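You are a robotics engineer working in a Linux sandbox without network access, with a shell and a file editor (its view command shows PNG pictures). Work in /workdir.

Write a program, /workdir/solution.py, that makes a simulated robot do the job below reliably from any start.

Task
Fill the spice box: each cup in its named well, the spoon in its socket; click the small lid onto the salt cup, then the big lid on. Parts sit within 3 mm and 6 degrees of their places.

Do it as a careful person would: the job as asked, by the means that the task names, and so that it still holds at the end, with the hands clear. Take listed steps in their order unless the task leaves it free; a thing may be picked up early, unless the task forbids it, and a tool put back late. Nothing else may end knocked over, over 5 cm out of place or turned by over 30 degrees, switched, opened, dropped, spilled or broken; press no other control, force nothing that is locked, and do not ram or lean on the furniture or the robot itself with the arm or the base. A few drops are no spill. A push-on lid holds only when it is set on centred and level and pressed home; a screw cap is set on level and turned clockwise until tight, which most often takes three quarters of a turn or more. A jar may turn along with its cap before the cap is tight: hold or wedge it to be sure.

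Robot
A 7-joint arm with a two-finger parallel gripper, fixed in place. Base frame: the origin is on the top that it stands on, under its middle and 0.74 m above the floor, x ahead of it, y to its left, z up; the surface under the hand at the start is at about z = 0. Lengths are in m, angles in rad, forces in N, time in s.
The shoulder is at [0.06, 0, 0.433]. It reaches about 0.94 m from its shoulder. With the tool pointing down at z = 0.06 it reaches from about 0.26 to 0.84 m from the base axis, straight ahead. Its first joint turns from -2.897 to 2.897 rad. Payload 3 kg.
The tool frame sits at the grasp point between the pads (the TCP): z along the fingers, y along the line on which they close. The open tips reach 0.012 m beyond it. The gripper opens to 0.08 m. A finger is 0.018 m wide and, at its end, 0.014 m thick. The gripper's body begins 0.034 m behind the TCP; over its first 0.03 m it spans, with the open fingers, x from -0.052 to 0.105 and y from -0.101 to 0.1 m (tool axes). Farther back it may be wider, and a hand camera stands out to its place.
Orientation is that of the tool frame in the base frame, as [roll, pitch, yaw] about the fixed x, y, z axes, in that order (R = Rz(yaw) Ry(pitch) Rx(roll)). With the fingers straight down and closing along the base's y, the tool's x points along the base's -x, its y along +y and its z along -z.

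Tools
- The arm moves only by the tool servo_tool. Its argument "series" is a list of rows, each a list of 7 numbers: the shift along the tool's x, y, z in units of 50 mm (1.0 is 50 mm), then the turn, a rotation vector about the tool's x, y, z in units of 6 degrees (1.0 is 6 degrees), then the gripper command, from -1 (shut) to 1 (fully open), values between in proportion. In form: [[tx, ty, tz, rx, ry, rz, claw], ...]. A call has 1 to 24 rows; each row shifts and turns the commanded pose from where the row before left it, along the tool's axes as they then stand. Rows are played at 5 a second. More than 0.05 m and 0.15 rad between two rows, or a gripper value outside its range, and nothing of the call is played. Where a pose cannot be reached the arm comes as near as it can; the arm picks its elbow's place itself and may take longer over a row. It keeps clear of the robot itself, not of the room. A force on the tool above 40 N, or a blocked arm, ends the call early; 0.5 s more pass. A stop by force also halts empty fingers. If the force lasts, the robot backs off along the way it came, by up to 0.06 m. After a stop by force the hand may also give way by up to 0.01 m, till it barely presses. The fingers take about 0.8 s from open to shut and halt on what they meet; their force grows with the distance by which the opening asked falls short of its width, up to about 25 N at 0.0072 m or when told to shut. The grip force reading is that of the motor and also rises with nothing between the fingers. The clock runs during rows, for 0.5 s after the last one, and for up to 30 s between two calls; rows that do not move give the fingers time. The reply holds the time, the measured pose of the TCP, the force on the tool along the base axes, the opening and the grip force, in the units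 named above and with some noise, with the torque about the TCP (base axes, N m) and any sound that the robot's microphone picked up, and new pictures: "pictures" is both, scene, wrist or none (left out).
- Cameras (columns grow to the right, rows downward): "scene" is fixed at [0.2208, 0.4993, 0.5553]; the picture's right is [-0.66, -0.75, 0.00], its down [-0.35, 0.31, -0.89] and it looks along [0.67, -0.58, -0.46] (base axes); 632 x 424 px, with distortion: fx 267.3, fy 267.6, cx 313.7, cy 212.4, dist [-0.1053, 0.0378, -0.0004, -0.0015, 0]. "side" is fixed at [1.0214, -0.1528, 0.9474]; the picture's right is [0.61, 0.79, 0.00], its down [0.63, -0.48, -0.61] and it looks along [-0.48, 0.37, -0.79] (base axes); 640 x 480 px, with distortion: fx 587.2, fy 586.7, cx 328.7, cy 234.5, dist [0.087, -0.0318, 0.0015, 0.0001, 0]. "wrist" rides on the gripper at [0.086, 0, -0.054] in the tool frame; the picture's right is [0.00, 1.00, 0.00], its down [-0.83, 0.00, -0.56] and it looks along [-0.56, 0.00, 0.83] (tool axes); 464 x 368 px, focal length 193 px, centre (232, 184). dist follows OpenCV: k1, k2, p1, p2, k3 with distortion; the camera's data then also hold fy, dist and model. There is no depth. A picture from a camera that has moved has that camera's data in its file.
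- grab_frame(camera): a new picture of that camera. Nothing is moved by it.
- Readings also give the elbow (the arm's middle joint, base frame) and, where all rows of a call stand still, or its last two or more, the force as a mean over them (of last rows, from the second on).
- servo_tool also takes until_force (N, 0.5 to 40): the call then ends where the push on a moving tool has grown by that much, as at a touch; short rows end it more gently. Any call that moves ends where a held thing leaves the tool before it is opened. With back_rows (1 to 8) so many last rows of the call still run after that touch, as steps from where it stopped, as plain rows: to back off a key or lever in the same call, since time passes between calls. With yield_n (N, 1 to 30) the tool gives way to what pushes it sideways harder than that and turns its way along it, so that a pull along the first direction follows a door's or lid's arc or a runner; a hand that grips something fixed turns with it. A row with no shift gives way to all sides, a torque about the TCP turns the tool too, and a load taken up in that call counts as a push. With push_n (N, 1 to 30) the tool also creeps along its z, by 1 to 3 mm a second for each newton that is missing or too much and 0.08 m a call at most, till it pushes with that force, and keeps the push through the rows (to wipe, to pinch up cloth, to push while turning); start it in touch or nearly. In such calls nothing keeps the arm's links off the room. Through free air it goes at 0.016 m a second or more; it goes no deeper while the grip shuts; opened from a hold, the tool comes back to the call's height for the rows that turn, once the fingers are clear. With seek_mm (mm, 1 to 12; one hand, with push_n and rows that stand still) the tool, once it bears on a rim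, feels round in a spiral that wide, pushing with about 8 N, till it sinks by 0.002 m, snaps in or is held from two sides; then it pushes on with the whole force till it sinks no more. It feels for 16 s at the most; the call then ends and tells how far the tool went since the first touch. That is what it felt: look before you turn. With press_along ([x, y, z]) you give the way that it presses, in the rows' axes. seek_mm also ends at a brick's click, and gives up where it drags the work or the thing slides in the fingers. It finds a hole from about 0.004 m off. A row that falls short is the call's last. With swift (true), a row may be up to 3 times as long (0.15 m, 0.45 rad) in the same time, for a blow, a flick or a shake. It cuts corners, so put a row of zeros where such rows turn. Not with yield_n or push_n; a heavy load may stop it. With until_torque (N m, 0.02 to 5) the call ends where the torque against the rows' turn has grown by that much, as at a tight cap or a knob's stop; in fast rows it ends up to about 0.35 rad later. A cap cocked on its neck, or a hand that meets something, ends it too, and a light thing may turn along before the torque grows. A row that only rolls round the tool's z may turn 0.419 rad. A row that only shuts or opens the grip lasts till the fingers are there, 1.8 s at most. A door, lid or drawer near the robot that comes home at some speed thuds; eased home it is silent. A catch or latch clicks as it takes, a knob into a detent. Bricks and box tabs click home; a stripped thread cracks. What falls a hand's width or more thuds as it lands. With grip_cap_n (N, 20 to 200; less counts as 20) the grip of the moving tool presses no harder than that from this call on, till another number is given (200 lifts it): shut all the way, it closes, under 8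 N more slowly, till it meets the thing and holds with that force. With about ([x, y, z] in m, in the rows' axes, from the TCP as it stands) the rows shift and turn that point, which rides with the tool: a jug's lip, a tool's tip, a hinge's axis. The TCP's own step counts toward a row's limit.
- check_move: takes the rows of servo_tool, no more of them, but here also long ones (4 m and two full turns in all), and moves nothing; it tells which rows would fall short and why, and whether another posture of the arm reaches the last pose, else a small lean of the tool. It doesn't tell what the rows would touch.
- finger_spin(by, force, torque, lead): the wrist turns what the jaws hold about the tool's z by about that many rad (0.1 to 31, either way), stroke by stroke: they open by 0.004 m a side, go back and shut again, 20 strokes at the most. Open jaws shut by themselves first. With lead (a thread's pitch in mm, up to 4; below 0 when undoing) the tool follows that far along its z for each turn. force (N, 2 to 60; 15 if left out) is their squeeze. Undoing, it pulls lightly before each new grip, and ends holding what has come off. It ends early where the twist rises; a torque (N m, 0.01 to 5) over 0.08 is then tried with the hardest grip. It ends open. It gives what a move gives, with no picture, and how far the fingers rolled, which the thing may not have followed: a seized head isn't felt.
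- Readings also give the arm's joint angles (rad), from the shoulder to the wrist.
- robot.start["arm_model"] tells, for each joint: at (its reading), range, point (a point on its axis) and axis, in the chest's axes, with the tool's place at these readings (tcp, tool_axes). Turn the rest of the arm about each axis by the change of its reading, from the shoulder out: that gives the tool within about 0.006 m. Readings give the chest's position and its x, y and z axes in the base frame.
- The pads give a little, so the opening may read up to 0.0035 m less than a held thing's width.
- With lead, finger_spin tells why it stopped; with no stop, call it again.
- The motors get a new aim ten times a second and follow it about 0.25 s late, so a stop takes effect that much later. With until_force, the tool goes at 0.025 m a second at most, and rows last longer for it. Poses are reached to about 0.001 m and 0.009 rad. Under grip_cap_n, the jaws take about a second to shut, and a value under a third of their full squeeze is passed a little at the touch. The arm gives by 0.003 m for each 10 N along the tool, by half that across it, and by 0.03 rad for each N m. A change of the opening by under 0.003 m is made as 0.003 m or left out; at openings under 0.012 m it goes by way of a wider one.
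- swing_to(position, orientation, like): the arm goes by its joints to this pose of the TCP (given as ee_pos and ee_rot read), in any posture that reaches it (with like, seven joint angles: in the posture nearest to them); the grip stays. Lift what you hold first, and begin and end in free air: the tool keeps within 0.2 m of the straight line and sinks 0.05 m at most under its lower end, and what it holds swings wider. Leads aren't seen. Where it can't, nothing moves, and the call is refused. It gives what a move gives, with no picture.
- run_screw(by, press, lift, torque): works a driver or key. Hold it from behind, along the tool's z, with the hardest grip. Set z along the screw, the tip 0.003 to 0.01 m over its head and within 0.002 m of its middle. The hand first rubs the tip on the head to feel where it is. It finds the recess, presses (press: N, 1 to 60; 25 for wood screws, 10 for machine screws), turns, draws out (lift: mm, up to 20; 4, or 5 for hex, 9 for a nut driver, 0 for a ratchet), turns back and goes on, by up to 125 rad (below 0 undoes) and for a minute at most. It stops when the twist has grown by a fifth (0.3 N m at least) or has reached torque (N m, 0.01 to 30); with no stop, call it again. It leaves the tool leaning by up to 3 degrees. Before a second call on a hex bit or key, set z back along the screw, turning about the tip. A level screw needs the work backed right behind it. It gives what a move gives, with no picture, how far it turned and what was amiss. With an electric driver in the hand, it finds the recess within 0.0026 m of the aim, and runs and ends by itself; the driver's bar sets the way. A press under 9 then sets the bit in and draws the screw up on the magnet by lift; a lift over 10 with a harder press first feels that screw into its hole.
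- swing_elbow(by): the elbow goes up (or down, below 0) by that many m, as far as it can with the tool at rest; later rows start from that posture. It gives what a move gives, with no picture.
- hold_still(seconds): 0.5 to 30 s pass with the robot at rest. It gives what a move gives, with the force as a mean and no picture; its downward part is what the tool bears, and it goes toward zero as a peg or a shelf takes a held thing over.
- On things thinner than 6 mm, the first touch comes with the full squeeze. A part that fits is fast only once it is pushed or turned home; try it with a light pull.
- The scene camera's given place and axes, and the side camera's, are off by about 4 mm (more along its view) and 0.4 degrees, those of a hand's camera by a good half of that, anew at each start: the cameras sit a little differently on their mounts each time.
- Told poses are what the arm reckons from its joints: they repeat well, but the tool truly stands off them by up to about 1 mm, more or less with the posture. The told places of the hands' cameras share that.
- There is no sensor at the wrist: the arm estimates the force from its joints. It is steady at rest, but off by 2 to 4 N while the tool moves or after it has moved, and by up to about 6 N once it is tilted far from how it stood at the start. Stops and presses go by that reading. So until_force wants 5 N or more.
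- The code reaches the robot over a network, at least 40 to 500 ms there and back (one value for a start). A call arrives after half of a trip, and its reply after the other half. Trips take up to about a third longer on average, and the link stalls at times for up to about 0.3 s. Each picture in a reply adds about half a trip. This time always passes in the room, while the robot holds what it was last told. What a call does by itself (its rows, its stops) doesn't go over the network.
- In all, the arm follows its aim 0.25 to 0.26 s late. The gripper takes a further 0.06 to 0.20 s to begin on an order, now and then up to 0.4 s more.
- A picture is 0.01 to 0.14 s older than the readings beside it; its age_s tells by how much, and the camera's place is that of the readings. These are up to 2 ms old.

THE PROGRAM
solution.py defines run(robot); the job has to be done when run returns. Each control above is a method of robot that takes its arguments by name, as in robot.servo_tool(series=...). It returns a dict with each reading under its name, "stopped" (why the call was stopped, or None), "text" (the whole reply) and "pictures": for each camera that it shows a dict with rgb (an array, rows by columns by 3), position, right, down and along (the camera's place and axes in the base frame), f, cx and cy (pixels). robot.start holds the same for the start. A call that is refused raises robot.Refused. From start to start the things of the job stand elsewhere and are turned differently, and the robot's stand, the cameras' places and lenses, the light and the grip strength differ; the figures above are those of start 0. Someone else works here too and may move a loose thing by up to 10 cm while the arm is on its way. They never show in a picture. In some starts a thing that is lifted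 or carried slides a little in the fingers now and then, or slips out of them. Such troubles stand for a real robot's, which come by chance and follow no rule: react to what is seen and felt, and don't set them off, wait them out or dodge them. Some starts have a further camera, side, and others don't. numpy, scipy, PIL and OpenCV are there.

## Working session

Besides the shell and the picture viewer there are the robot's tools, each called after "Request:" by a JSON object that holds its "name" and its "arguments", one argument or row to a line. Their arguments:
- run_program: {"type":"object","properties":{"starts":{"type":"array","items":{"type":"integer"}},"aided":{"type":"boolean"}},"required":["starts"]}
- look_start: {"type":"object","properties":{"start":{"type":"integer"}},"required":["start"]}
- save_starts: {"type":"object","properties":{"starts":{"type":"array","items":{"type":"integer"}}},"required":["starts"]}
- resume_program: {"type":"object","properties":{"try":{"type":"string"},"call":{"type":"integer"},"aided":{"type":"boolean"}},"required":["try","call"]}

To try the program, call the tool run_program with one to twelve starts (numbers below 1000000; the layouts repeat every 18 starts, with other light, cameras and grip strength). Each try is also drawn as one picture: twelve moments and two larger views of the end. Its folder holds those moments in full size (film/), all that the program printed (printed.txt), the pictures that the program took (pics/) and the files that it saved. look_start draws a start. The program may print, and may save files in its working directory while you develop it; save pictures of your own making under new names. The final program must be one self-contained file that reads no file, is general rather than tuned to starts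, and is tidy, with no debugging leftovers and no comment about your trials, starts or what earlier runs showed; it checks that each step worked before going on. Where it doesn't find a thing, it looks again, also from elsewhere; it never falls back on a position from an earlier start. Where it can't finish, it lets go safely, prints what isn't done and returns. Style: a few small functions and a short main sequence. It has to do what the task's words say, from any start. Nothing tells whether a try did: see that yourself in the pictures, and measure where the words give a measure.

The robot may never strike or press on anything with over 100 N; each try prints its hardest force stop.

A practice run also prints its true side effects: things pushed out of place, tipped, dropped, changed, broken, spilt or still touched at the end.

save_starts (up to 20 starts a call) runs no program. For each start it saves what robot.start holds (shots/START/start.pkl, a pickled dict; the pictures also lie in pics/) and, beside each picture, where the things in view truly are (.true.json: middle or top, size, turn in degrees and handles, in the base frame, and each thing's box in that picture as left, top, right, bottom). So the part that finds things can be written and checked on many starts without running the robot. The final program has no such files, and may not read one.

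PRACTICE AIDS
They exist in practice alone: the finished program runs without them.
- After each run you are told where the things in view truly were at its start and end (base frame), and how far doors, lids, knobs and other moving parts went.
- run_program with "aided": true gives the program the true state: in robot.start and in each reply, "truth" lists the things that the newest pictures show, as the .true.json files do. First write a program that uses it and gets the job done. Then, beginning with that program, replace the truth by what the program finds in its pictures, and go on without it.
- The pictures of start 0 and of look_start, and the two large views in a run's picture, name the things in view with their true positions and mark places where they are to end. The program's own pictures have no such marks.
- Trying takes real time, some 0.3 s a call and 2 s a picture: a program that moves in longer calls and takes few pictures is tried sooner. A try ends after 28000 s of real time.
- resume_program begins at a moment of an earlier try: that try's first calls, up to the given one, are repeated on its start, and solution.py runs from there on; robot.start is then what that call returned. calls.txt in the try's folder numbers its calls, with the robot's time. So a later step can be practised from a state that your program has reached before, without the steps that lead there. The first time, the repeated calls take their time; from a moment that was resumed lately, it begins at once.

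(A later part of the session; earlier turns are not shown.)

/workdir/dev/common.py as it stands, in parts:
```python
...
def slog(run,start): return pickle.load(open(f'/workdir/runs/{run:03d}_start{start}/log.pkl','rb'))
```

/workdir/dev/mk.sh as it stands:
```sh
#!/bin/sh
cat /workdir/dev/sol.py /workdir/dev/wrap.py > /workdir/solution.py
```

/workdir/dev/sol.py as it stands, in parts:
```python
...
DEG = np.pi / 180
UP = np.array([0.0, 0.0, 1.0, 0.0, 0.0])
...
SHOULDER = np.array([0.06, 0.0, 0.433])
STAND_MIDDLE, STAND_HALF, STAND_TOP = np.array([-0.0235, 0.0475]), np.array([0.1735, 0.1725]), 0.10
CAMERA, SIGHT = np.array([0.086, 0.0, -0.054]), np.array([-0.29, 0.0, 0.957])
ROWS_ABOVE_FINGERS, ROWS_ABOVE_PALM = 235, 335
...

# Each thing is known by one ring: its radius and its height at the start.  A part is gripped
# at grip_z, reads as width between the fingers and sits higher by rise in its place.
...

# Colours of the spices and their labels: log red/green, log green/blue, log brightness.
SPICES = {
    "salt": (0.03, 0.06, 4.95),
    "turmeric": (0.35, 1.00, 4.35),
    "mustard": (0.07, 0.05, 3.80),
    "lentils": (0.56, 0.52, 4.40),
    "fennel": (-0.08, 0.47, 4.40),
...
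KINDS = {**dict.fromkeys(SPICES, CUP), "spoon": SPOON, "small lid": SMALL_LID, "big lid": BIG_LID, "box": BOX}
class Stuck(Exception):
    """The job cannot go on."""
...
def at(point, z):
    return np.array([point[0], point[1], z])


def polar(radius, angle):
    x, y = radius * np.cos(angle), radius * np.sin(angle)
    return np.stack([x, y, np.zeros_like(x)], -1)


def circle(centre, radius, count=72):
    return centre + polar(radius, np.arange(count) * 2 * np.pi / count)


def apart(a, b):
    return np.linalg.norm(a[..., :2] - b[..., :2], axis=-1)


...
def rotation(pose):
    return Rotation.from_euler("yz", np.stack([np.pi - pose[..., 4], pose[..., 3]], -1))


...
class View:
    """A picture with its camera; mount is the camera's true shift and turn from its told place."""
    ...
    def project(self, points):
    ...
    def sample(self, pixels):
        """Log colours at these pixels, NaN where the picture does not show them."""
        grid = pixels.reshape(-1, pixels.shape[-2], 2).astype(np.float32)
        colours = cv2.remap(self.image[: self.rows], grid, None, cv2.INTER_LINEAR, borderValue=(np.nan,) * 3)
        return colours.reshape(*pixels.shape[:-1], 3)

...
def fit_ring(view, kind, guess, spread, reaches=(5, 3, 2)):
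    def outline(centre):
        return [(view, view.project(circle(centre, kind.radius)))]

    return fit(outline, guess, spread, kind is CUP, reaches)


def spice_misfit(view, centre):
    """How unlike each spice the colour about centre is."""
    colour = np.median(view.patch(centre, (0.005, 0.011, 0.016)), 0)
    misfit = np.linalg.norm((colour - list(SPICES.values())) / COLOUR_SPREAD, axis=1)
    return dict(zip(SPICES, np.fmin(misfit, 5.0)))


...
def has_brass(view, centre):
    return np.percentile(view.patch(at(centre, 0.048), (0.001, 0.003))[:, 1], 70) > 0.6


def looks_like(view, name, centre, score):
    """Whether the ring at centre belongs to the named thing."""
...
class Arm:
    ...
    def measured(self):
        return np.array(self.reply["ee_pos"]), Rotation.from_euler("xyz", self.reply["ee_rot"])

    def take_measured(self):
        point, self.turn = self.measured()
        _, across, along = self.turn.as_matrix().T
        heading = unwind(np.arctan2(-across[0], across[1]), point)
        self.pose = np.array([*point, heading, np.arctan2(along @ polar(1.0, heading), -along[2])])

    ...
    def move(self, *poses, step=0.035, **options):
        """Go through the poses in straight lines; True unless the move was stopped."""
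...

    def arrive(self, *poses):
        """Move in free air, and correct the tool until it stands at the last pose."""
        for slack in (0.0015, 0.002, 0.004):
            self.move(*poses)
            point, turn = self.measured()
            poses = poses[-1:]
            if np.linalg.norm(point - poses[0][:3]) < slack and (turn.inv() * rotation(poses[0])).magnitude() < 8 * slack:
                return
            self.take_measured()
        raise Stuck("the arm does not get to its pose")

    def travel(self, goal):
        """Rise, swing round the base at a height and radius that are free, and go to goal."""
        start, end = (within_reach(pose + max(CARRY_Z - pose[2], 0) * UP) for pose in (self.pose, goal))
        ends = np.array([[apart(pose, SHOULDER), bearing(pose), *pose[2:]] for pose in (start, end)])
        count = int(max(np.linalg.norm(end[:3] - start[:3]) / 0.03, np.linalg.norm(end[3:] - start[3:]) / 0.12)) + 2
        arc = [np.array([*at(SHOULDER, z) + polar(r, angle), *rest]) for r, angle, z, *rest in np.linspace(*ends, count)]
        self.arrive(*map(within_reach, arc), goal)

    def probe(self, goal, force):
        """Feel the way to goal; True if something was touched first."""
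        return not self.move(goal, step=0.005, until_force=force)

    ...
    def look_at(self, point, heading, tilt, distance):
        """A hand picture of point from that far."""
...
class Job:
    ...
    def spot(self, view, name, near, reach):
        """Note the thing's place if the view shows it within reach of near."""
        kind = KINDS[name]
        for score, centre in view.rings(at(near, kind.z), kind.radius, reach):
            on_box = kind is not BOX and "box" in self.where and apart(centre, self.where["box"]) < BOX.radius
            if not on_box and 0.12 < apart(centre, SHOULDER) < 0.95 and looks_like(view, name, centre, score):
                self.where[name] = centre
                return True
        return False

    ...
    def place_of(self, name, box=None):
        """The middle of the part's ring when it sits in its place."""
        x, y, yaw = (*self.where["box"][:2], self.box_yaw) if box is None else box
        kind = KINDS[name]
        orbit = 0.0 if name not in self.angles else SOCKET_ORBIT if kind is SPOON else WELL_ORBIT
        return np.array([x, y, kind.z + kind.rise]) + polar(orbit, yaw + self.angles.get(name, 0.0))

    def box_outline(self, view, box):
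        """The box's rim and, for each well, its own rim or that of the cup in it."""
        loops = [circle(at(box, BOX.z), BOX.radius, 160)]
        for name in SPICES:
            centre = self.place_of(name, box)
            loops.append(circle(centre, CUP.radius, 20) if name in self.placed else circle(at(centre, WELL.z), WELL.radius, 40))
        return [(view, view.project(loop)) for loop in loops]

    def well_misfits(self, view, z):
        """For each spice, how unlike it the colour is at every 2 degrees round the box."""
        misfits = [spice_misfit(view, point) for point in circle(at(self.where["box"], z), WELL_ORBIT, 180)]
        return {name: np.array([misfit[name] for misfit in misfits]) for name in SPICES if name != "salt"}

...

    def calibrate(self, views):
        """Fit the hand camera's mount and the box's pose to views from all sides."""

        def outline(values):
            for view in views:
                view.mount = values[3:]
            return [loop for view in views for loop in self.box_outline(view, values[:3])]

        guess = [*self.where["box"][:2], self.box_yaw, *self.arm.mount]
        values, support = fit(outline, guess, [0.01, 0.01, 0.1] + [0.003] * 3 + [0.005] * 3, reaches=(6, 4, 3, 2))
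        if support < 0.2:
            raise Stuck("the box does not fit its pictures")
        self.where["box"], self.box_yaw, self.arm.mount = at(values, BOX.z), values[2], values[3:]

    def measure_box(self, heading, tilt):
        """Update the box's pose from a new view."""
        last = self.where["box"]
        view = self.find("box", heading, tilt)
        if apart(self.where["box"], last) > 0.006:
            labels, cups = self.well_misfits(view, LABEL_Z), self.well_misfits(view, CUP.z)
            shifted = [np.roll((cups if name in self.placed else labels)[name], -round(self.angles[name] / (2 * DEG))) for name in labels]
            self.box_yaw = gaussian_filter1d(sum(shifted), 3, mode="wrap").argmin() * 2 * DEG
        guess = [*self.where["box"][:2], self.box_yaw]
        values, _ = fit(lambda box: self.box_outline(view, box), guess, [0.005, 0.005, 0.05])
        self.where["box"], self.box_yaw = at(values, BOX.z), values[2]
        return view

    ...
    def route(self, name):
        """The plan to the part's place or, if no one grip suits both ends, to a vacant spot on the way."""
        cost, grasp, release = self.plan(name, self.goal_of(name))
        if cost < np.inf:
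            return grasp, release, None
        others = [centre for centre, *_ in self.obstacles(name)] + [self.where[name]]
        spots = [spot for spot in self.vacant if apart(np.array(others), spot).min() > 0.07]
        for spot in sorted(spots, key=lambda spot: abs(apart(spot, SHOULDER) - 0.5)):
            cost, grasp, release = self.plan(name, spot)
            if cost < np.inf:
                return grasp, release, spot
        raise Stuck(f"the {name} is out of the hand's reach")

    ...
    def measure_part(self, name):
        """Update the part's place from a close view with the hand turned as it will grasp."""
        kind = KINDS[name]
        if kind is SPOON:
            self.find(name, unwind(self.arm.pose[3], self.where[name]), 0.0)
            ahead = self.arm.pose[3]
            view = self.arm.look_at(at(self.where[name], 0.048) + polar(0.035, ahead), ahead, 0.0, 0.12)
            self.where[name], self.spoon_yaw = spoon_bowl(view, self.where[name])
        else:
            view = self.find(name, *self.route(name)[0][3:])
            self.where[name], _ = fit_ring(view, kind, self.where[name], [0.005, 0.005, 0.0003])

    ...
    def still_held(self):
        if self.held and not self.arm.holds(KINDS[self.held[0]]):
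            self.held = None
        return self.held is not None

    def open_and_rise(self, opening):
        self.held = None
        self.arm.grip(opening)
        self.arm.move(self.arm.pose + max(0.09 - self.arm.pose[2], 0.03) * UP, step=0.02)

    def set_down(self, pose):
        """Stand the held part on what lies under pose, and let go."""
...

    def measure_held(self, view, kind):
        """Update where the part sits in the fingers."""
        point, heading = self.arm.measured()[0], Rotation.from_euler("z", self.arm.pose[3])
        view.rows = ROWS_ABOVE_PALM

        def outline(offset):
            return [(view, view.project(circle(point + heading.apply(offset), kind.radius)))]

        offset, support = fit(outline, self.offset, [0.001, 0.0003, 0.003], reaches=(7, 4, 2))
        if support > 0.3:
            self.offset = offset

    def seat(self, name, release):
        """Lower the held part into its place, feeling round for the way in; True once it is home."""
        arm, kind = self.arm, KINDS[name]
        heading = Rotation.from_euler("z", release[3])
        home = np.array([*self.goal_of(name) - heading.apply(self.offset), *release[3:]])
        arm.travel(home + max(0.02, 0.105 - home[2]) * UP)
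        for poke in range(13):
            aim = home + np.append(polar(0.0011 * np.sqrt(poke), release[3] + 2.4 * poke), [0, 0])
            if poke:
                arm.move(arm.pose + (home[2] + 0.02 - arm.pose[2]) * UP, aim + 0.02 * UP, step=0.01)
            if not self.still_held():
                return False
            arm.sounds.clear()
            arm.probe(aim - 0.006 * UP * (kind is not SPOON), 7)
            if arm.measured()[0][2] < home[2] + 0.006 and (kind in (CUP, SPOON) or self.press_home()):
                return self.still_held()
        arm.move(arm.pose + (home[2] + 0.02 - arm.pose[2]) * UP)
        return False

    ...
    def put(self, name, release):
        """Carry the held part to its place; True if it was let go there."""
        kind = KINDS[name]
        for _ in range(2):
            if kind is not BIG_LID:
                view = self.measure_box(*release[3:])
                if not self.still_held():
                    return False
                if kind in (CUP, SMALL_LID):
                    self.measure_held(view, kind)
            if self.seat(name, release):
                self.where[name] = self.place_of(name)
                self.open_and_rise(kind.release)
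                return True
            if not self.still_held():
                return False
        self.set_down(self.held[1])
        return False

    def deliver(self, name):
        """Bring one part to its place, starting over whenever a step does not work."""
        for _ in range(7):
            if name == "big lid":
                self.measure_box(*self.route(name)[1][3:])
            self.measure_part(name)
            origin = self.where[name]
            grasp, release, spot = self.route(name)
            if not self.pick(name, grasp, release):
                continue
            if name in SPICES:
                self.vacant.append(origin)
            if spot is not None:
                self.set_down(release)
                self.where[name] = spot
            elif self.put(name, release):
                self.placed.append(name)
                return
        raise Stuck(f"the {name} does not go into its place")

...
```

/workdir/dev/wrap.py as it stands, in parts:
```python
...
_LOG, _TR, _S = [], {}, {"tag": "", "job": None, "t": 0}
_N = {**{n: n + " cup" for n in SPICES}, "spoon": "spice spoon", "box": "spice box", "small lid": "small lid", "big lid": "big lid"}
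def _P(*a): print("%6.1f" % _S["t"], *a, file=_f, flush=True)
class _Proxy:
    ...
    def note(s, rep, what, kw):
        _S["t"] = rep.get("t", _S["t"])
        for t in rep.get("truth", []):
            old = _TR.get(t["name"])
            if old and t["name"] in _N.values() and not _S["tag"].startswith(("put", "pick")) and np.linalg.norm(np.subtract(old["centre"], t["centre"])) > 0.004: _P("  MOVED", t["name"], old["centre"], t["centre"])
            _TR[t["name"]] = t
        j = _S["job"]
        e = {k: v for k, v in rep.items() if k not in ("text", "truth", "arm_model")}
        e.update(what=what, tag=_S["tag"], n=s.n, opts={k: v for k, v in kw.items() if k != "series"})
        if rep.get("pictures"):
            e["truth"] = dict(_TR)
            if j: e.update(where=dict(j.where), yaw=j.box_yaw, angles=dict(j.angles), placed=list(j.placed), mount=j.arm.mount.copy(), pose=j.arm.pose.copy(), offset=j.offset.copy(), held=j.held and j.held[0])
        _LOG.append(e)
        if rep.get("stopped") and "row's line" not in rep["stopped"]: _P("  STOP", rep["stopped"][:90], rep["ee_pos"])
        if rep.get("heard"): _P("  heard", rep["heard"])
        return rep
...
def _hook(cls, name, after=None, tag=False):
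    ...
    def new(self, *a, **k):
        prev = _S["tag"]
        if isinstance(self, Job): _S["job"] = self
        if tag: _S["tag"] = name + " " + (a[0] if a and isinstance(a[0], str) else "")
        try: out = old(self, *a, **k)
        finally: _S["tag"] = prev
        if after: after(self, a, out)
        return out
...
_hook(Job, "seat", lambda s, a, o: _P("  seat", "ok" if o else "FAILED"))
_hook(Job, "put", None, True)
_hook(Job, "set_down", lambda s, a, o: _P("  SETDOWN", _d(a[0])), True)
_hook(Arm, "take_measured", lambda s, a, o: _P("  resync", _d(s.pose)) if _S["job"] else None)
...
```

View /workdir/viz/a.png

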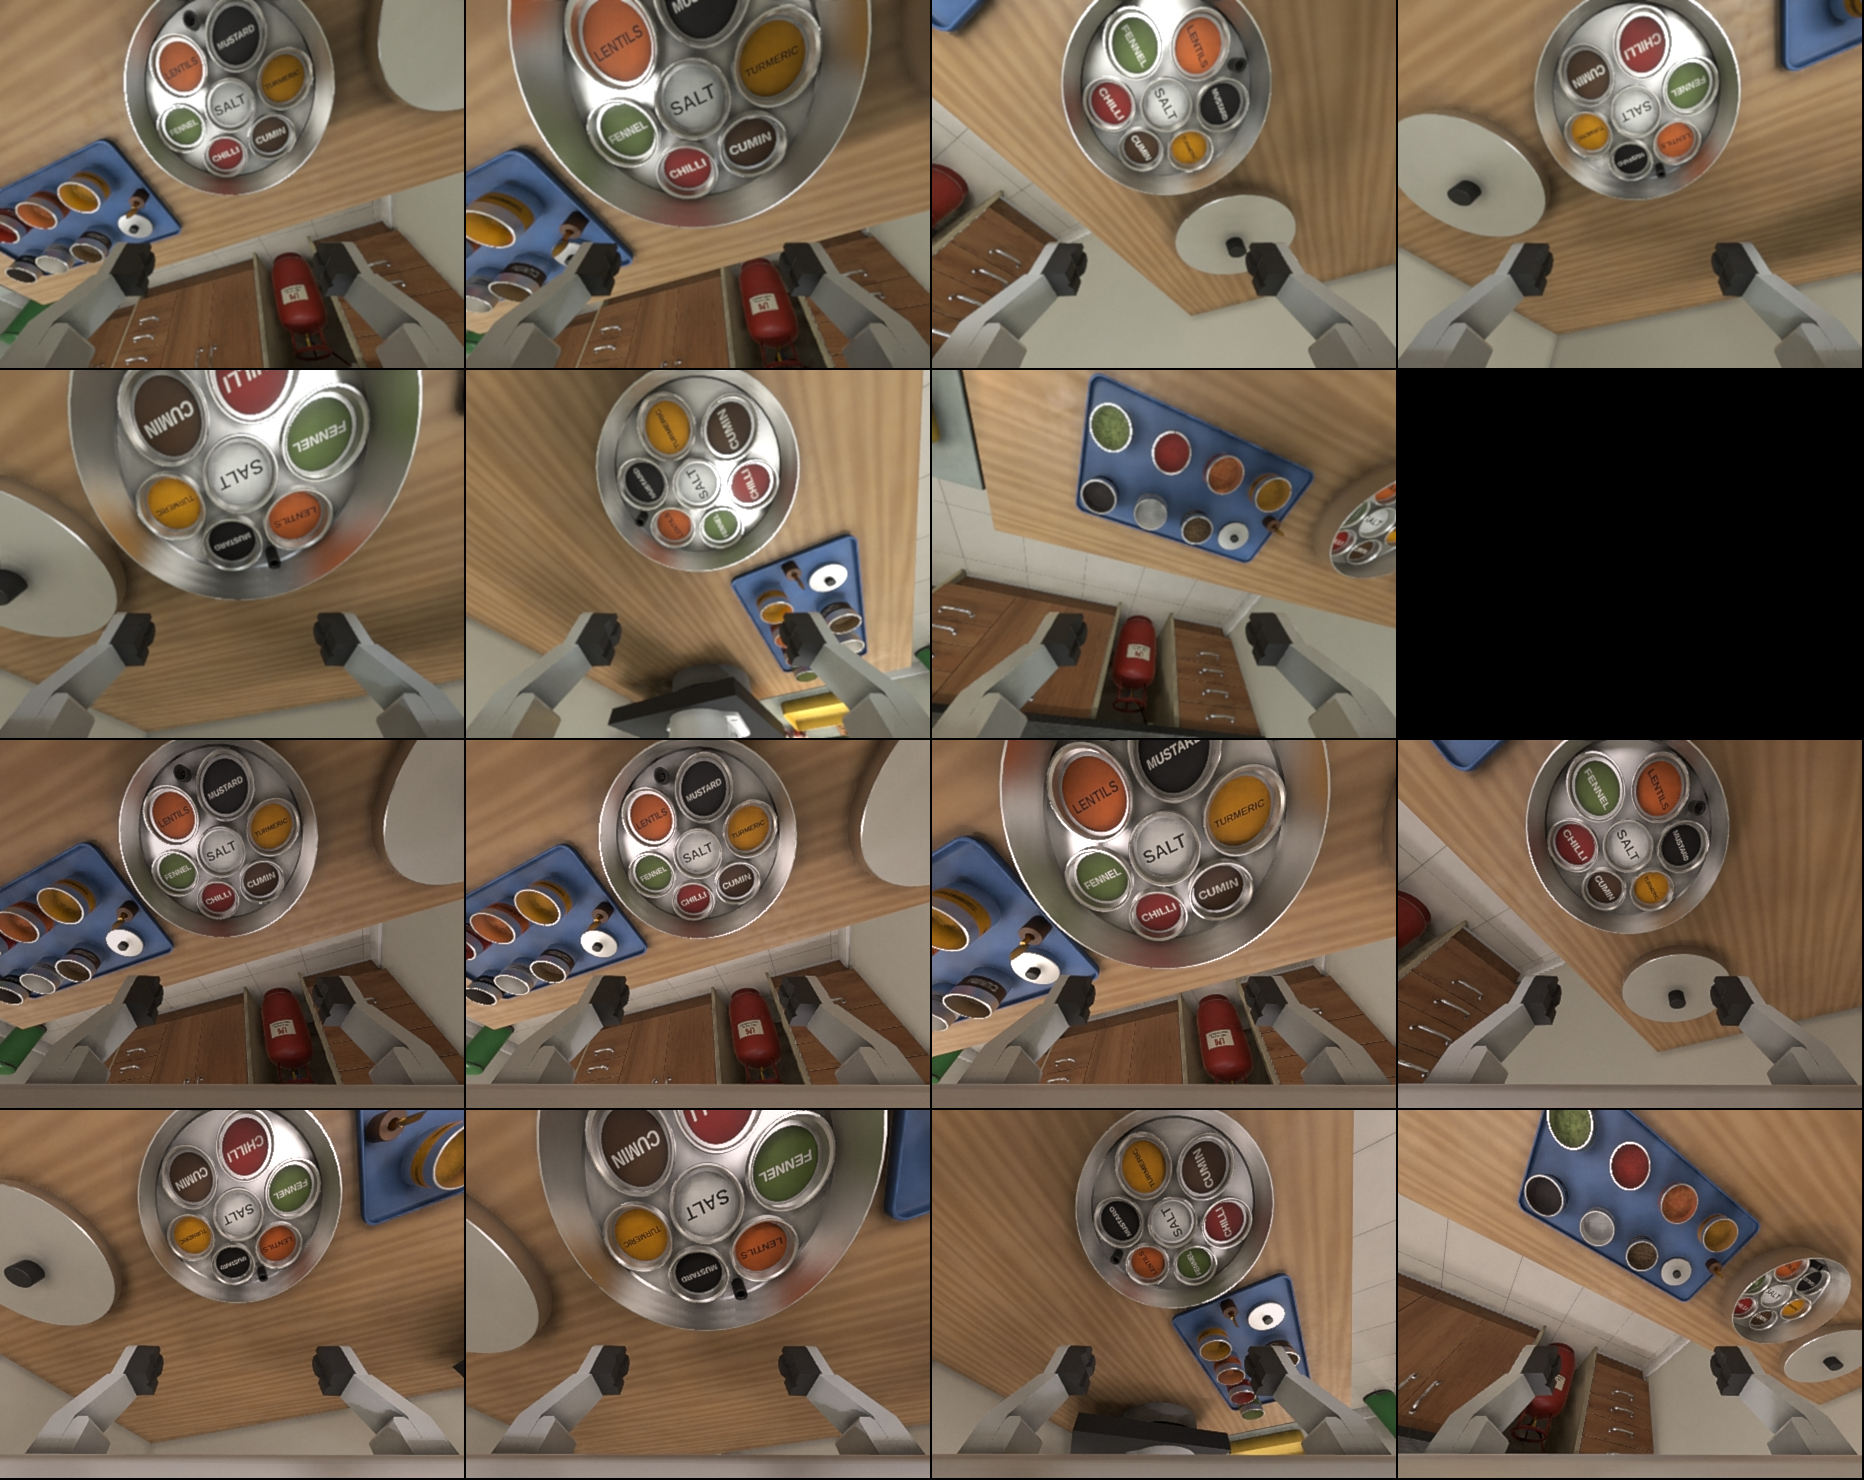

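```bash
cd /workdir/dev; cat > t5.py <<'E'
from common import *
import sol, sys
from sol import *
def trace(self, loop, reach, bright):
    normals = (np.roll(loop, -1, 0) - np.roll(loop, 1, 0))[:, ::-1] * [1, -1]
    normals /= np.linalg.norm(normals, axis=1, keepdims=True) + 1e-9
    normals *= np.sign(((loop-loop.mean(0))*normals).sum())
    steps = np.arange(-reach - 4, reach + 4.1, 0.25)
    profile = self.sample(loop[:, None] + steps[:, None] * normals[:, None])
    if LIN: profile=np.exp(profile); profile/=np.nanmean(profile)
    if bright: response = -25 * gaussian_filter1d(profile.mean(-1), 5, order=2, truncate=3.2)
    else: response = 4 * gaussian_filter1d(profile[...,2], 4, order=1)
    response, steps = np.nan_to_num(response[:, 16:-16]), steps[16:-16]
    shift = steps[response.argmax(1)]
    weights = np.clip(response.max(1) / 0.08, 0, 1) * (abs(shift) < reach)
    return normals, loop + shift[:, None] * normals, weights
View.trace=trace
def fit(outline, guess, spread, reaches=(5, 3, 2)):
    guess, spread = np.array(guess, float), np.array(spread)
    change = np.zeros(len(guess))
    for reach in reaches:
        traces = [view.trace(loop, reach, b) for view, loop,b in outline(guess + change * spread)]
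        normals, found, weights = (np.concatenate(part) for part in zip(*traces))
        def misses(change):
            loops = np.vstack([loop for _, loop,b in outline(guess + change * spread)])
            return ((loops - found) * normals).sum(1)
        def residuals(change):
            miss = misses(change) / (0.25 * reach)
            return np.append(weights * miss / (1 + miss**2) ** 0.4, change)
        change = least_squares(residuals, change).x
    return guess + change * spread, np.mean(weights * (abs(misses(change)) < 1))
def labels(v,b,g): return [(v,v.project(circle(at(b,g[2])+polar(g[0],b[2]+k*60*DEG),g[1],30)),False) for k in range(6)]
def rim(v,b,g): return [(v,v.project(circle(at(b,g[4]),g[3],120)),True)]
G=np.array([0.0667,0.0232,0.006,0.1022,0.0535])
for LIN in (0,1):
 for s in (7,10):
    L=slog(10,s); W=[e for e in L if 'wrist' in e.get('pictures',{}) and e['tag'].startswith('survey')]
    W=W[:6] if s==7 else W[1:7]
    V=[View(e['pictures']['wrist'],rows=235) for e in W]; b=[*W[1]['where']['box'][:2],W[1]['yaw']]; T=W[0]['truth']['spice box']['centre']
    def o1(x):
        for v in V: v.mount=x[3:9]
        return [l for v in V for l in labels(v,x,G)]
    x,sup=fit(o1,[*b,0,0,0,0,0,0],[.01,.01,.1,.003,.003,.006,.005,.005,.005],reaches=(14,8,4,2))
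    print(s,'labels',((x[:2]-T[:2])*1e3).round(2),np.degrees(x[2]).round(2),(x[3:6]*1e3).round(2),np.degrees(x[6:9]).round(2),round(sup,2))
    def o2(x):
        for v in V: v.mount=x[3:9]
        return [l for v in V for l in labels(v,x,x[9:])+rim(v,x,x[9:])]
    y,sup=fit(o2,[*x,*G],[.01,.01,.1,.003,.003,.006,.005,.005,.005]+[.002]*5,reaches=(4,3,2,2))
    print(s,'free  ',((y[:2]-T[:2])*1e3).round(2),np.degrees(y[2]).round(2),(y[3:6]*1e3).round(2),np.degrees(y[6:9]).round(2),round(sup,2),(y[9:]*1e3).round(2))
    o2(y)
    for nm,f in (('lab',labels),('rim',rim)):
        print('   ',nm,[tuple(((fit(lambda b:f(v,b,y[9:]),y[:3],[.005,.005,.05])[0]-y[:3])*[1e3,1e3,66.7]).round(2).tolist()) for v in V])
E
python t5.py
```

```text
7 labels [-0.32 -0.49] 58.79 [-0.95  0.55 10.4 ] [0.06 0.03 0.02] 0.75
7 free   [-0.32 -0.5 ] 58.88 [-0.61  0.03  8.12] [-0.16 -0.01 -0.09] 0.88 [ 66.74  24.08   5.48 102.53  53.39]
    lab [(-0.04, -0.04, -0.0), (-0.09, 0.1, 0.01), (-0.03, 0.05, 0.07), (0.07, -0.07, -0.03), (-0.04, -0.1, -0.1), (0.1, 0.03, 0.0)]
    rim [(-0.07, -0.26, 0.0), (0.0, -0.17, 0.0), (-0.04, 0.16, 0.0), (-0.04, 0.02, 0.0), (0.01, 0.09, 0.0), (-0.01, 0.03, 0.0)]
10 labels [-1.    0.37] 45.89 [-3.33  1.22  5.46] [-0.32  0.01  0.07] 0.66
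10 free   [-0.88  0.21] 45.97 [-3.49  1.73  2.05] [-0.42  0.07 -0.  ] 0.89 [ 66.78  24.35   5.91 102.71  53.52]
    lab [(-0.41, 0.22, 0.0), (0.13, -0.14, 0.01), (0.03, 0.17, 0.02), (-0.13, -0.01, -0.03), (0.32, -0.19, -0.08), (-0.14, 0.11, -0.06)]
    rim [(-0.33, 0.09, 0.0), (0.35, -0.3, 0.0), (0.06, 0.11, 0.0), (-0.12, -0.1, 0.0), (0.22, -0.31, 0.0), (-0.15, -0.1, 0.0)]
7 labels [-0.16 -0.5 ] 58.79 [-0.74  0.2  11.22] [ 0.05 -0.01  0.02] 0.62
7 free   [-0.31 -0.51] 58.83 [-0.59  0.07  8.45] [-0.13 -0.04 -0.03] 0.86 [ 66.65  24.36   5.5  102.4   53.29]
    lab [(-0.04, -0.03, -0.01), (-0.06, 0.12, 0.0), (-0.01, 0.06, 0.07), (0.15, -0.02, -0.05), (0.04, -0.05, -0.07), (0.14, 0.06, -0.02)]
    rim [(-0.16, -0.29, 0.0), (-0.04, -0.21, 0.0), (-0.07, 0.15, 0.0), (-0.1, 0.01, 0.0), (-0.02, 0.1, 0.0), (-0.07, 0.04, 0.0)]
10 labels [-0.96  0.5 ] 45.92 [-3.55  0.96  6.16] [-0.31  0.05  0.08] 0.55
10 free   [-0.86  0.22] 45.95 [-3.45  1.78  2.  ] [-0.4   0.05  0.01] 0.86 [ 66.8   24.58   5.84 102.77  53.46]
    lab [(-0.46, 0.27, 0.05), (0.11, -0.13, 0.02), (0.01, 0.19, 0.03), (-0.14, -0.0, -0.06), (0.29, -0.15, -0.04), (-0.15, 0.16, -0.08)]
    rim [(-0.35, 0.08, 0.0), (0.34, -0.27, 0.0), (0.03, 0.09, 0.0), (-0.13, -0.15, 0.0), (0.18, -0.21, 0.0), (-0.19, -0.1, 0.0)]
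```

```bash
cd /workdir/dev; python - <<'E'
s=open('sol.py').read()
def rep(a,b,cnt=1):
    global s
    assert s.count(a)>=1,a
    s=s.replace(a,b)
def between(a,b,new):
    global s
    i=s.index(a); j=s.index(b,i); s=s[:i]+new+s[j:]
rep("np.array([-0.29, 0.0, 0.957])","np.array([-0.33, 0.0, 0.944])")
between("# Each thing is known by","# Colours of the spices",'''# Each thing is known by one ring, with its radius and its height z at the start.  A part is
# gripped at grip_z, reads as width between the fingers and sits higher by rise in its place.
Kind = namedtuple("Kind", "radius z top grip_z width opening release rise tilts knob", defaults=[None] * 7)
CUP = Kind(0.0262, 0.0475, 0.050, 0.045, 0.0535, 0.068, 0.059, 0.002, range(-40, 26, 5))
SPOON = Kind(0.012, 0.028, 0.061, 0.050, 0.0044, 0.030, 0.010, 0.002, range(-20, 11, 5))
SMALL_LID = Kind(0.0295, 0.014, 0.026, 0.028, 0.0146, 0.040, 0.030, 0.038, range(-15, 11, 5), (0.0075, 0.0, 0.012))
BIG_LID = Kind(0.106, 0.020, 0.030, 0.043, 0.031, 0.060, 0.050, 0.044, range(-45, 21, 5), (0.0155, 0.007, 0.029))
BOX = Kind(0.1025, 0.0535, 0.054)
WELL_ORBIT, LABEL_RADIUS, LABEL_Z = 0.0667, 0.0242, 0.0057
SOCKET_ORBIT, SOCKET_Z = 0.0857, 0.032

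''')
between("    def trace(self","def spice_misfit",'''    def trace(self, points, bright, reach):
        """Across a loop of points, the strongest bright line or else step from dark to light.

        Returns the loop's outward normals, the pixels found and how far each can be trusted.
        """
        loop = self.project(points)
        normals = (np.roll(loop, -1, 0) - np.roll(loop, 1, 0))[:, ::-1] * [-1, 1]
        normals /= np.linalg.norm(normals, axis=1, keepdims=True) + 1e-9
        steps = np.arange(-reach - 4, reach + 4.1, 0.25)
        profile = self.sample(loop[:, None] + steps[:, None] * normals[:, None])
        if bright:
            response = -25 * gaussian_filter1d(profile.mean(-1), 5, order=2, truncate=3.2)
        else:
            response = 4 * gaussian_filter1d(profile[..., 2], 4, order=1)
        response, steps = np.nan_to_num(response[:, 16:-16]), steps[16:-16]
        shift = steps[response.argmax(1)]
        weights = np.clip(response.max(1) / 0.08, 0, 1) * (abs(shift) < reach)
        return normals, loop + shift[:, None] * normals, weights


def fit(outline, guess, spread, reaches=(5, 3, 2)):
    """Fit outline(values), a list of (view, loop of points, bright), to the pictures.

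    Returns the values and the share of the outline that the pictures bear out.
    """
    guess, spread = np.array(guess, float), np.array(spread)
    change = np.zeros(len(guess))
    for reach in reaches:
        traces = [view.trace(points, bright, reach) for view, points, bright in outline(guess + change * spread)]
        normals, found, weights = (np.concatenate(part) for part in zip(*traces))

        def misses(change):
            loops = np.vstack([view.project(points) for view, points, _ in outline(guess + change * spread)])
            return ((loops - found) * normals).sum(1)

        def residuals(change):
            miss = misses(change) / (0.25 * reach)
            return np.append(weights * miss / (1 + miss**2) ** 0.4, change)

        change = least_squares(residuals, change).x
    return guess + change * spread, np.mean(weights * (abs(misses(change)) < 1))


def part_outline(view, kind, centre):
    """A cup's bright rim, or the silhouette of a lid's dark knob."""
    if kind is CUP:
        return [(view, circle(centre, kind.radius), True)]
    radius, foot, top = kind.knob
    points = circle(centre, radius, 48)
    far = (points - centre) @ at(centre - view.place, 0.0) > 0
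    return [(view, points + np.outer(np.where(far, top, foot), UP[:3]), False)]


def fit_part(view, kind, guess, spread):
    return fit(lambda centre: part_outline(view, kind, centre), guess, spread)


''')
between("    def arrive(self","    def travel(self",'''    def arrive(self, *poses):
        """Move in free air, and correct the tool until it stands at the last pose."""
        goal = poses[-1]
        for _ in range(3):
            self.move(*poses)
            point, turn = self.measured()
            if np.linalg.norm(point - goal[:3]) < 0.003 and (turn.inv() * rotation(goal)).magnitude() < 0.02:
                return
            self.take_measured()
            poses = [goal]
        raise Stuck("the arm does not get to its pose")

''')
between("    def box_outline(self","    def well_misfits",'''    def box_outline(self, view, box, label_radius=LABEL_RADIUS):
        """The box's rim, the rims of the cups in it and the coloured labels that still show."""
        loops = [(view, circle(at(box, BOX.z), BOX.radius, 120), True)]
        for name in SPICES:
            centre = self.place_of(name, box)
            if name in self.placed:
                loops.append((view, circle(centre, CUP.radius, 12), True))
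            elif name != "salt":
                loops.append((view, circle(at(centre, LABEL_Z), label_radius, 30), False))
        return loops

''')
between("    def calibrate(self","    def measure_box",'''    def calibrate(self, views):
        """Fit the hand camera's mount and the box's pose to views from all sides."""

        def outline(values, rims=True):
            for view in views:
                view.mount = values[4:]
            loops = [loop for view in views for loop in self.box_outline(view, values[:3], values[3])]
            return [loop for loop in loops if rims or not loop[2]]

        values = [*self.where["box"][:2], self.box_yaw, LABEL_RADIUS, *self.arm.mount]
        spread = [0.01, 0.01, 0.1, 0.0003, 0.004, 0.004, 0.008, 0.005, 0.005, 0.005]
        values, _ = fit(lambda values: outline(values, rims=False), values, spread, (14, 8, 4))
        values, support = fit(outline, values, spread, (4, 3, 2))
        if support < 0.4:
            raise Stuck("the box does not fit its pictures")
        self.where["box"], self.box_yaw, self.arm.mount = at(values, BOX.z), values[2], values[4:]

''')
rep('''            self.where[name], _ = fit_ring(view, kind, self.where[name], [0.005, 0.005, 0.0003])''','''            self.where[name], _ = fit_part(view, kind, self.where[name], [0.005, 0.005, 0.0001])''')
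between("    def measure_held(self","    def seat(self",'''    def measure_held(self, view, kind):
        """Update where the part sits in the fingers."""
        point, heading = self.arm.measured()[0], Rotation.from_euler("z", self.arm.pose[3])
        view.rows = ROWS_ABOVE_PALM

        def outline(offset):
            return [(view, circle(point + heading.apply(offset), kind.radius), True)]

        offset, support = fit(outline, self.offset, [0.001, 0.0003, 0.003], (7, 4, 2))
        if support > 0.3:
            self.offset = offset

''')
rep('''        arm.travel(home + max(0.02, 0.105 - home[2]) * UP)
''','''        arm.travel(home + max(0.035, 0.105 - home[2]) * UP)
        if kind is BIG_LID:
            arm.move(arm.pose, pictures="wrist")
        arm.probe(home + 0.02 * UP, 7)
''')
rep('''            if self.seat(name, release):
                self.where[name] = self.place_of(name)
                self.open_and_rise(kind.release)
                return True
            if not self.still_held():
                return False
''','''            self.where[name] = self.place_of(name)
            if self.seat(name, release) or not self.still_held():
                self.open_and_rise(kind.release)
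                return True
''')
rep('''        self.set_down(self.held[1])
        return False

    def deliver''','''        self.where[name] = at(self.held[1], kind.z)
        self.set_down(self.held[1])
        return False

    def in_place(self, name):
        """Whether a new picture shows the part sitting in its place."""
        kind, heading = KINDS[name], self.arm.pose[3]
        view = self.arm.look_at(self.where["box"], heading, 0.0, 0.2) if kind is BIG_LID else self.measure_box(heading, 0.0)
        place = self.place_of(name)
        if kind is SPOON:
            return has_brass(view, place)
        centre, support = fit_part(view, kind, place, [0.003, 0.003, 0.003])
        return support > 0.3 and np.linalg.norm(centre - place) < 0.005 and looks_like(view, name, centre, 1.0)

    def deliver''')
rep("            elif self.put(name, release):","            elif self.put(name, release) and self.in_place(name):")
rep('''            on_box = kind is not BOX and "box" in self.where and apart(centre, self.where["box"]) < BOX.radius
            if not on_box and''','''            box = self.where.get("box", SHOULDER)
            label = kind is CUP and apart(centre, box) < BOX.radius and fit_part(view, kind, centre, [0.01] * 3)[0][2] < 0.043
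            if not label and''')
rep('''            label = kind is CUP and apart(centre, box) < BOX.radius and fit_part(view, kind, centre, [0.01] * 3)[0][2] < 0.043
            if not label and''','''            on_box = kind is not BOX and apart(centre, box) < BOX.radius < apart(self.where.get(name, SHOULDER), box)
            if not on_box and''')
rep('''        spots = [spot for spot in self.vacant if apart''','''        spots = [spot for spot in self.vacant if name in SPICES and apart''')
open('sol.py','w').write(s)
w=open('wrap.py').read()
w=w.replace('''        if rep.get("pictures"):
            e["truth"] = dict(_TR)
''','''        if j: e["pose"] = j.arm.pose.copy()
        if rep.get("pictures"):
            e["truth"] = dict(_TR)
''')
w=w.replace('''not _S["tag"].startswith(("put", "pick")) and np.linalg''','''max(t["foot_top_z"][0], old["foot_top_z"][0]) < 0.0045 and np.linalg''')
w=w.replace('''_hook(Job, "put", None, True)''','''_hook(Job, "put", None, True)
_hook(Job, "in_place", lambda s, a, o: _P("  in_place", "ok" if o else "FAILED", _TR.get(_N[a[0]], {}).get("centre"), _TR.get(_N[a[0]], {}).get("tilt")), True)''')
w=w.replace('''        if tag: _S["tag"] = name + " " + (a[0] if a and isinstance(a[0], str) else "")''','''        if tag: _S["tag"] = (prev + "/" if prev else "") + name + " " + (a[0] if a and isinstance(a[0], str) else "")''')
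open('wrap.py','w').write(w)
E
cat > t6.py <<'E'
from common import *
import sol, types, time
from sol import *
for s in (7,10):
    L=slog(10,s); W=[e for e in L if 'wrist' in e.get('pictures',{}) and e['tag'].startswith('survey')]
    W=W[:6] if s==7 else W[1:7]
    j=Job(types.SimpleNamespace(start=L[0])); j.where=dict(W[1]['where']); j.box_yaw=W[1]['yaw']; j.angles=W[1]['angles']
    t=time.time(); j.calibrate([View(e['pictures']['wrist'],rows=235) for e in W]); print(j.arm.mount*1000,j.where['box'],time.time()-t)
    for e in L:
        if e['tag'] in('measure_part small lid','measure_part big lid') and e.get('pictures'):
            n=e['tag'][13:]; v=View(e['pictures']['wrist'],j.arm.mount,235); T=e['truth'][n]['centre']
            print(n,T,fit_part(v,KINDS[n],at(T,KINDS[n].z)+[0.002,0.001,0],[.005,.005,.0001]),fit_part(v,KINDS[n],at(T,KINDS[n].z),[.005,.005,.005]))
E
python t6.py; ./mk.sh
```

```text
[-0.6079  0.0515  8.0603 -2.9876 -0.1073 -1.793 ] [ 0.5047 -0.2585  0.0535] 1.2886919975280762
small lid [0.263, -0.368, 0.015] (array([ 0.2637, -0.368 ,  0.014 ]), np.float32(0.5833333)) (array([ 0.2663, -0.3688,  0.0017]), np.float32(0.9791667))
big lid [0.77, -0.272, 0.024] (array([ 0.769 , -0.2715,  0.02  ]), np.float32(0.6458333)) (array([ 0.7712, -0.2706,  0.0128]), np.float32(1.0))
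[-3.4618  1.5648  2.3941 -7.3334  1.4611 -0.8709] [0.5561 0.1412 0.0535] 1.2930712699890137
```

```bash
cd /workdir/dev; cat >> t6.py <<'E'
            def o(x): return part_outline(v,KINDS[n]._replace(knob=(x[2],*KINDS[n].knob[1:])),at(x,KINDS[n].z))
            print('   radius',fit(o,[*T[:2],KINDS[n].knob[0]],[.005,.005,.002]))
E
python t6.py | grep radius
```

```text
   radius (array([ 0.2628, -0.3678,  0.0067]), np.float32(0.9583333))
   radius (array([ 0.7684, -0.272 ,  0.0148]), np.float32(1.0))
```

```bash
cd /workdir/dev; python - <<'E'
s=open('sol.py').read()
s=s.replace('''            response = 4 * gaussian_filter1d(profile[..., 2], 4, order=1)''','''            blue = np.exp(profile[..., 2])
            response = 4 * gaussian_filter1d(blue / blue.mean(1, keepdims=True), 4, order=1)''')
s=s.replace("0.0667, 0.0242, 0.0057","0.0667, 0.0245, 0.0057")
open('sol.py','w').write(s)
E
python t6.py; ./mk.sh
```

```text
[-0.5717  0.1647  8.1227 -2.4594 -0.4766 -1.356 ] [ 0.5047 -0.2585  0.0535] 1.1509785652160645
small lid [0.263, -0.368, 0.015] (array([ 0.2635, -0.368 ,  0.014 ]), np.float32(0.6458333)) (array([ 0.2655, -0.3686,  0.0046]), np.float32(0.9791667))
   radius (array([ 0.2628, -0.3678,  0.0069]), np.float32(0.9583333))
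big lid [0.77, -0.272, 0.024] (array([ 0.7687, -0.2719,  0.02  ]), np.float32(1.0)) (array([ 0.7701, -0.2712,  0.0158]), np.float32(1.0))
   radius (array([ 0.7685, -0.272 ,  0.0151]), np.float32(1.0))
[-3.3945  1.6604  2.4112 -6.9506  1.4642 -1.5851] [0.5561 0.1412 0.0535] 1.3923475742340088
```

Request:
{"name": "run_program", "arguments": {
  "starts": [10,2,3,4,12,0],
  "aided": true
}}

```text
start 10: the program ran to its end; ended at 479 s after 242 calls; force stops 2, the hardest at 50 N; side effects: salt lid is still touched; picture: runs/011_start10/film.png
truly, at the start (base frame, m): spice box middle [0.557, 0.141, 0.027], turned 46.0 degrees; salt cup middle [0.334, -0.179, 0.026], turned 45.0 degrees; turmeric cup middle [0.387, 0.009, 0.026], turned 45.0 degrees; mustard cup middle [0.274, -0.239, 0.026], turned 45.0 degrees; lentils cup middle [0.327, -0.051, 0.026], turned 45.0 degrees; fennel cup middle [0.207, -0.171, 0.026], turned 45.0 degrees; chilli cup middle [0.267, -0.111, 0.026], turned 45.0 degrees; cumin cup middle [0.395, -0.119, 0.026], turned 45.0 degrees; spice spoon middle [0.456, 0.011, 0.032], turned 45.0 degrees; small lid middle [0.456, -0.06, 0.015], turned 45.0 degrees; big lid middle [0.795, 0.31, 0.024], turned 26.0 degrees; blue tray middle [0.339, -0.106, 0.014], turned 45.0 degrees
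truly, at the end (base frame, m): spice box middle [0.556, 0.142, 0.027], turned 46.0 degrees; salt cup middle [0.456, -0.06, 0.026], turned 81.0 degrees; turmeric cup middle [0.602, 0.191, 0.028], turned 54.0 degrees; mustard cup middle [0.536, 0.206, 0.028], turned 164.0 degrees; lentils cup middle [0.49, 0.159, 0.028], turned 5.0 degrees; fennel cup middle [0.508, 0.094, 0.028], turned 91.0 degrees; chilli cup middle [0.574, 0.078, 0.028], turned 125.0 degrees; cumin cup middle [0.62, 0.126, 0.028], turned -6.0 degrees; spice spoon middle [0.494, 0.202, 0.034], turned 46.0 degrees; small lid middle [0.456, -0.06, 0.051], turned 45.0 degrees; big lid middle [0.795, 0.31, 0.024], turned 26.0 degrees; blue tray middle [0.34, -0.106, 0.014], turned 45.0 degrees
Stopped: the arm does not get to its pose. Not in place: small lid, big lid.
 File "solution.py", line 646, in set_down
    self.arm.travel(pose + 0.03 * UP)
    ~~~~~~~~~~~~~~~^^^^^^^^^^^^^^^^^^
  File "solution.py", line 378, in travel
    self.arrive(*map(within_reach, arc), goal)
    ~~~~~~~~~~~^^^^^^^^^^^^^^^^^^^^^^^^^^^^^^^
  File "solution.py", line 370, in arrive
    raise Stuck("the arm does not get to its pose")
<run_path>.Stuck: the arm does not get to its pose

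start 2: the program ran to its end; ended at 161 s after 86 calls; force stops 0; side effects: none; picture: runs/011_start2/film.png
truly, at the start (base frame, m): spice box middle [0.531, 0.302, 0.027], turned 56.0 degrees; salt cup middle [0.334, -0.037, 0.026], turned 45.0 degrees; turmeric cup middle [0.387, 0.151, 0.026], turned 45.0 degrees; mustard cup middle [0.274, -0.098, 0.026], turned 45.0 degrees; lentils cup middle [0.327, 0.091, 0.026], turned 45.0 degrees; fennel cup middle [0.206, -0.03, 0.026], turned 45.0 degrees; chilli cup middle [0.267, 0.03, 0.026], turned 45.0 degrees; cumin cup middle [0.395, 0.023, 0.026], turned 45.0 degrees; spice spoon middle [0.456, 0.152, 0.032], turned 45.0 degrees; small lid middle [0.456, 0.081, 0.015], turned 45.0 degrees; big lid middle [0.744, 0.467, 0.024], turned 52.0 degrees; blue tray middle [0.339, 0.035, 0.014], turned 45.0 degrees
truly, at the end (base frame, m): spice box middle [0.531, 0.302, 0.027], turned 56.0 degrees; salt cup middle [0.53, 0.302, 0.028], turned 84.0 degrees; turmeric cup middle [0.387, 0.151, 0.026], turned 45.0 degrees; mustard cup middle [0.274, -0.098, 0.026], turned 45.0 degrees; lentils cup middle [0.327, 0.091, 0.026], turned 45.0 degrees; fennel cup middle [0.206, -0.03, 0.026], turned 45.0 degrees; chilli cup middle [0.267, 0.03, 0.026], turned 45.0 degrees; cumin cup middle [0.395, 0.023, 0.026], turned 45.0 degrees; spice spoon middle [0.456, 0.152, 0.032], turned 45.0 degrees; small lid middle [0.456, 0.081, 0.015], turned 45.0 degrees; big lid middle [0.744, 0.467, 0.024], turned 52.0 degrees; blue tray middle [0.339, 0.035, 0.014], turned 45.0 degrees
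Stopped: the salt is nowhere to be seen. Not in place: salt, turmeric, mustard, lentils, fennel, chilli, cumin, spoon, small lid, big lid.

start 3: the program ran to its end; ended at 478 s after 226 calls; force stops 0; side effects: none; picture: runs/011_start3/film.png
truly, at the start (base frame, m): spice box middle [0.35, 0.04, 0.027], turned 140.0 degrees; salt cup middle [0.705, -0.188, 0.026], turned 131.0 degrees; turmeric cup middle [0.521, -0.124, 0.026], turned 131.0 degrees; mustard cup middle [0.761, -0.252, 0.026], turned 131.0 degrees; lentils cup middle [0.577, -0.188, 0.026], turned 131.0 degrees; fennel cup middle [0.689, -0.316, 0.026], turned 131.0 degrees; chilli cup middle [0.633, -0.252, 0.026], turned 131.0 degrees; cumin cup middle [0.649, -0.125, 0.026], turned 131.0 degrees; spice spoon middle [0.524, -0.055, 0.032], turned 131.0 degrees; small lid middle [0.594, -0.059, 0.015], turned 131.0 degrees; big lid middle [0.165, 0.271, 0.024], turned 123.0 degrees
truly, at the end (base frame, m): spice box middle [0.352, 0.036, 0.027], turned 139.0 degrees; salt cup middle [0.352, 0.036, 0.028], turned 117.0 degrees; turmeric cup middle [0.302, 0.08, 0.028], turned -111.0 degrees; mustard cup middle [0.289, 0.014, 0.028], turned 81.0 degrees; lentils cup middle [0.34, -0.03, 0.028], turned 180.0 degrees; fennel cup middle [0.403, -0.007, 0.028], turned 68.0 degrees; chilli cup middle [0.415, 0.058, 0.028], turned 110.0 degrees; cumin cup middle [0.365, 0.101, 0.028], turned 172.0 degrees; spice spoon middle [0.296, -0.029, 0.034], turned -40.0 degrees; small lid middle [0.352, 0.036, 0.053], turned 141.0 degrees; big lid middle [0.352, 0.036, 0.068], turned -18.0 degrees; blue tray middle [0.631, -0.176, 0.014], turned 131.0 degrees

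start 4: the program ran to its end; ended at 453 s after 286 calls; force stops 0; side effects: none; picture: runs/011_start4/film.png
truly, at the start (base frame, m): spice box middle [0.244, 0.29, 0.027], turned 87.0 degrees; salt cup middle [0.359, -0.106, 0.026], turned 87.0 degrees; turmeric cup middle [0.273, 0.069, 0.026], turned 87.0 degrees; mustard cup middle [0.354, -0.191, 0.026], turned 87.0 degrees; lentils cup middle [0.268, -0.015, 0.026], turned 87.0 degrees; fennel cup middle [0.258, -0.185, 0.026], turned 87.0 degrees; chilli cup middle [0.263, -0.1, 0.026], turned 87.0 degrees; cumin cup middle [0.364, -0.021, 0.026], turned 87.0 degrees; spice spoon middle [0.324, 0.117, 0.032], turned 87.0 degrees; small lid middle [0.371, 0.064, 0.015], turned 87.0 degrees; big lid middle [0.301, 0.581, 0.024], turned 64.0 degrees; blue tray middle [0.314, -0.048, 0.014], turned 87.0 degrees
truly, at the end (base frame, m): spice box middle [0.244, 0.292, 0.027], turned 87.0 degrees; salt cup middle [0.244, 0.291, 0.028], turned 163.0 degrees; turmeric cup middle [0.247, 0.359, 0.028], turned 152.0 degrees; mustard cup middle [0.187, 0.329, 0.028], turned -154.0 degrees; lentils cup middle [0.185, 0.261, 0.028], turned 72.0 degrees; fennel cup middle [0.241, 0.225, 0.028], turned 152.0 degrees; chilli cup middle [0.3, 0.256, 0.028], turned -113.0 degrees; cumin cup middle [0.303, 0.322, 0.028], turned 81.0 degrees; spice spoon middle [0.158, 0.295, 0.034], turned 88.0 degrees; small lid middle [0.244, 0.291, 0.053], turned 132.0 degrees; big lid middle [0.301, 0.581, 0.024], turned 64.0 degrees; blue tray middle [0.314, -0.048, 0.014], turned 87.0 degrees
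Stopped: the small lid cannot be made out. Not in place: small lid, big lid.

start 12: the program ran to its end; ended at 384 s after 197 calls; force stops 0; side effects: none; picture: runs/011_start12/film.png
truly, at the start (base frame, m): spice box middle [0.316, 0.278, 0.027], turned -159.0 degrees; salt cup middle [0.724, 0.356, 0.026], turned 174.0 degrees; turmeric cup middle [0.545, 0.277, 0.026], turned 174.0 degrees; mustard cup middle [0.808, 0.347, 0.026], turned 174.0 degrees; lentils cup middle [0.629, 0.269, 0.026], turned 174.0 degrees; fennel cup middle [0.799, 0.252, 0.026], turned 174.0 degrees; chilli cup middle [0.714, 0.26, 0.026], turned 174.0 degrees; cumin cup middle [0.639, 0.364, 0.026], turned 174.0 degrees; spice spoon middle [0.5, 0.33, 0.032], turned 174.0 degrees; small lid middle [0.555, 0.375, 0.015], turned 174.0 degrees; big lid middle [0.023, 0.31, 0.024], turned 173.0 degrees
truly, at the end (base frame, m): spice box middle [0.316, 0.278, 0.027], turned -159.0 degrees; salt cup middle [0.316, 0.277, 0.028], turned -155.0 degrees; turmeric cup middle [0.254, 0.253, 0.028], turned -51.0 degrees; mustard cup middle [0.306, 0.211, 0.028], turned 55.0 degrees; lentils cup middle [0.369, 0.236, 0.028], turned -124.0 degrees; fennel cup middle [0.378, 0.302, 0.028], turned 149.0 degrees; chilli cup middle [0.326, 0.343, 0.028], turned -156.0 degrees; cumin cup middle [0.264, 0.32, 0.028], turned -115.0 degrees; spice spoon middle [0.348, 0.198, 0.034], turned 22.0 degrees; small lid middle [0.316, 0.277, 0.053], turned -176.0 degrees; big lid middle [0.316, 0.278, 0.068], turned 23.0 degrees; blue tray middle [0.664, 0.313, 0.014], turned 174.0 degrees

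start 0: the program ran to its end; ended at 426 s after 229 calls; force stops 0; side effects: none; picture: runs/011_start0/film.png
truly, at the start (base frame, m): spice box middle [0.553, 0.28, 0.027], turned 46.0 degrees; salt cup middle [0.37, -0.073, 0.026], turned 45.0 degrees; turmeric cup middle [0.422, 0.115, 0.026], turned 45.0 degrees; mustard cup middle [0.31, -0.133, 0.026], turned 45.0 degrees; lentils cup middle [0.362, 0.055, 0.026], turned 45.0 degrees; fennel cup middle [0.242, -0.065, 0.026], turned 45.0 degrees; chilli cup middle [0.302, -0.005, 0.026], turned 45.0 degrees; cumin cup middle [0.43, -0.013, 0.026], turned 45.0 degrees; spice spoon middle [0.491, 0.117, 0.032], turned 45.0 degrees; small lid middle [0.491, 0.046, 0.015], turned 45.0 degrees; big lid middle [0.813, 0.408, 0.024], turned 33.0 degrees
truly, at the end (base frame, m): spice box middle [0.552, 0.279, 0.027], turned 46.0 degrees; salt cup middle [0.552, 0.278, 0.028], turned 89.0 degrees; turmeric cup middle [0.598, 0.327, 0.028], turned 34.0 degrees; mustard cup middle [0.533, 0.343, 0.028], turned 121.0 degrees; lentils cup middle [0.487, 0.294, 0.028], turned -15.0 degrees; fennel cup middle [0.506, 0.23, 0.028], turned 113.0 degrees; chilli cup middle [0.571, 0.214, 0.028], turned 111.0 degrees; cumin cup middle [0.617, 0.263, 0.028], turned 164.0 degrees; spice spoon middle [0.49, 0.338, 0.034], turned 47.0 degrees; small lid middle [0.552, 0.278, 0.053], turned 65.0 degrees; big lid middle [0.813, 0.408, 0.024], turned 33.0 degrees; blue tray middle [0.375, 0.0, 0.014], turned 45.0 degrees
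Stopped: the small lid cannot be made out. Not in place: small lid, big lid.
```

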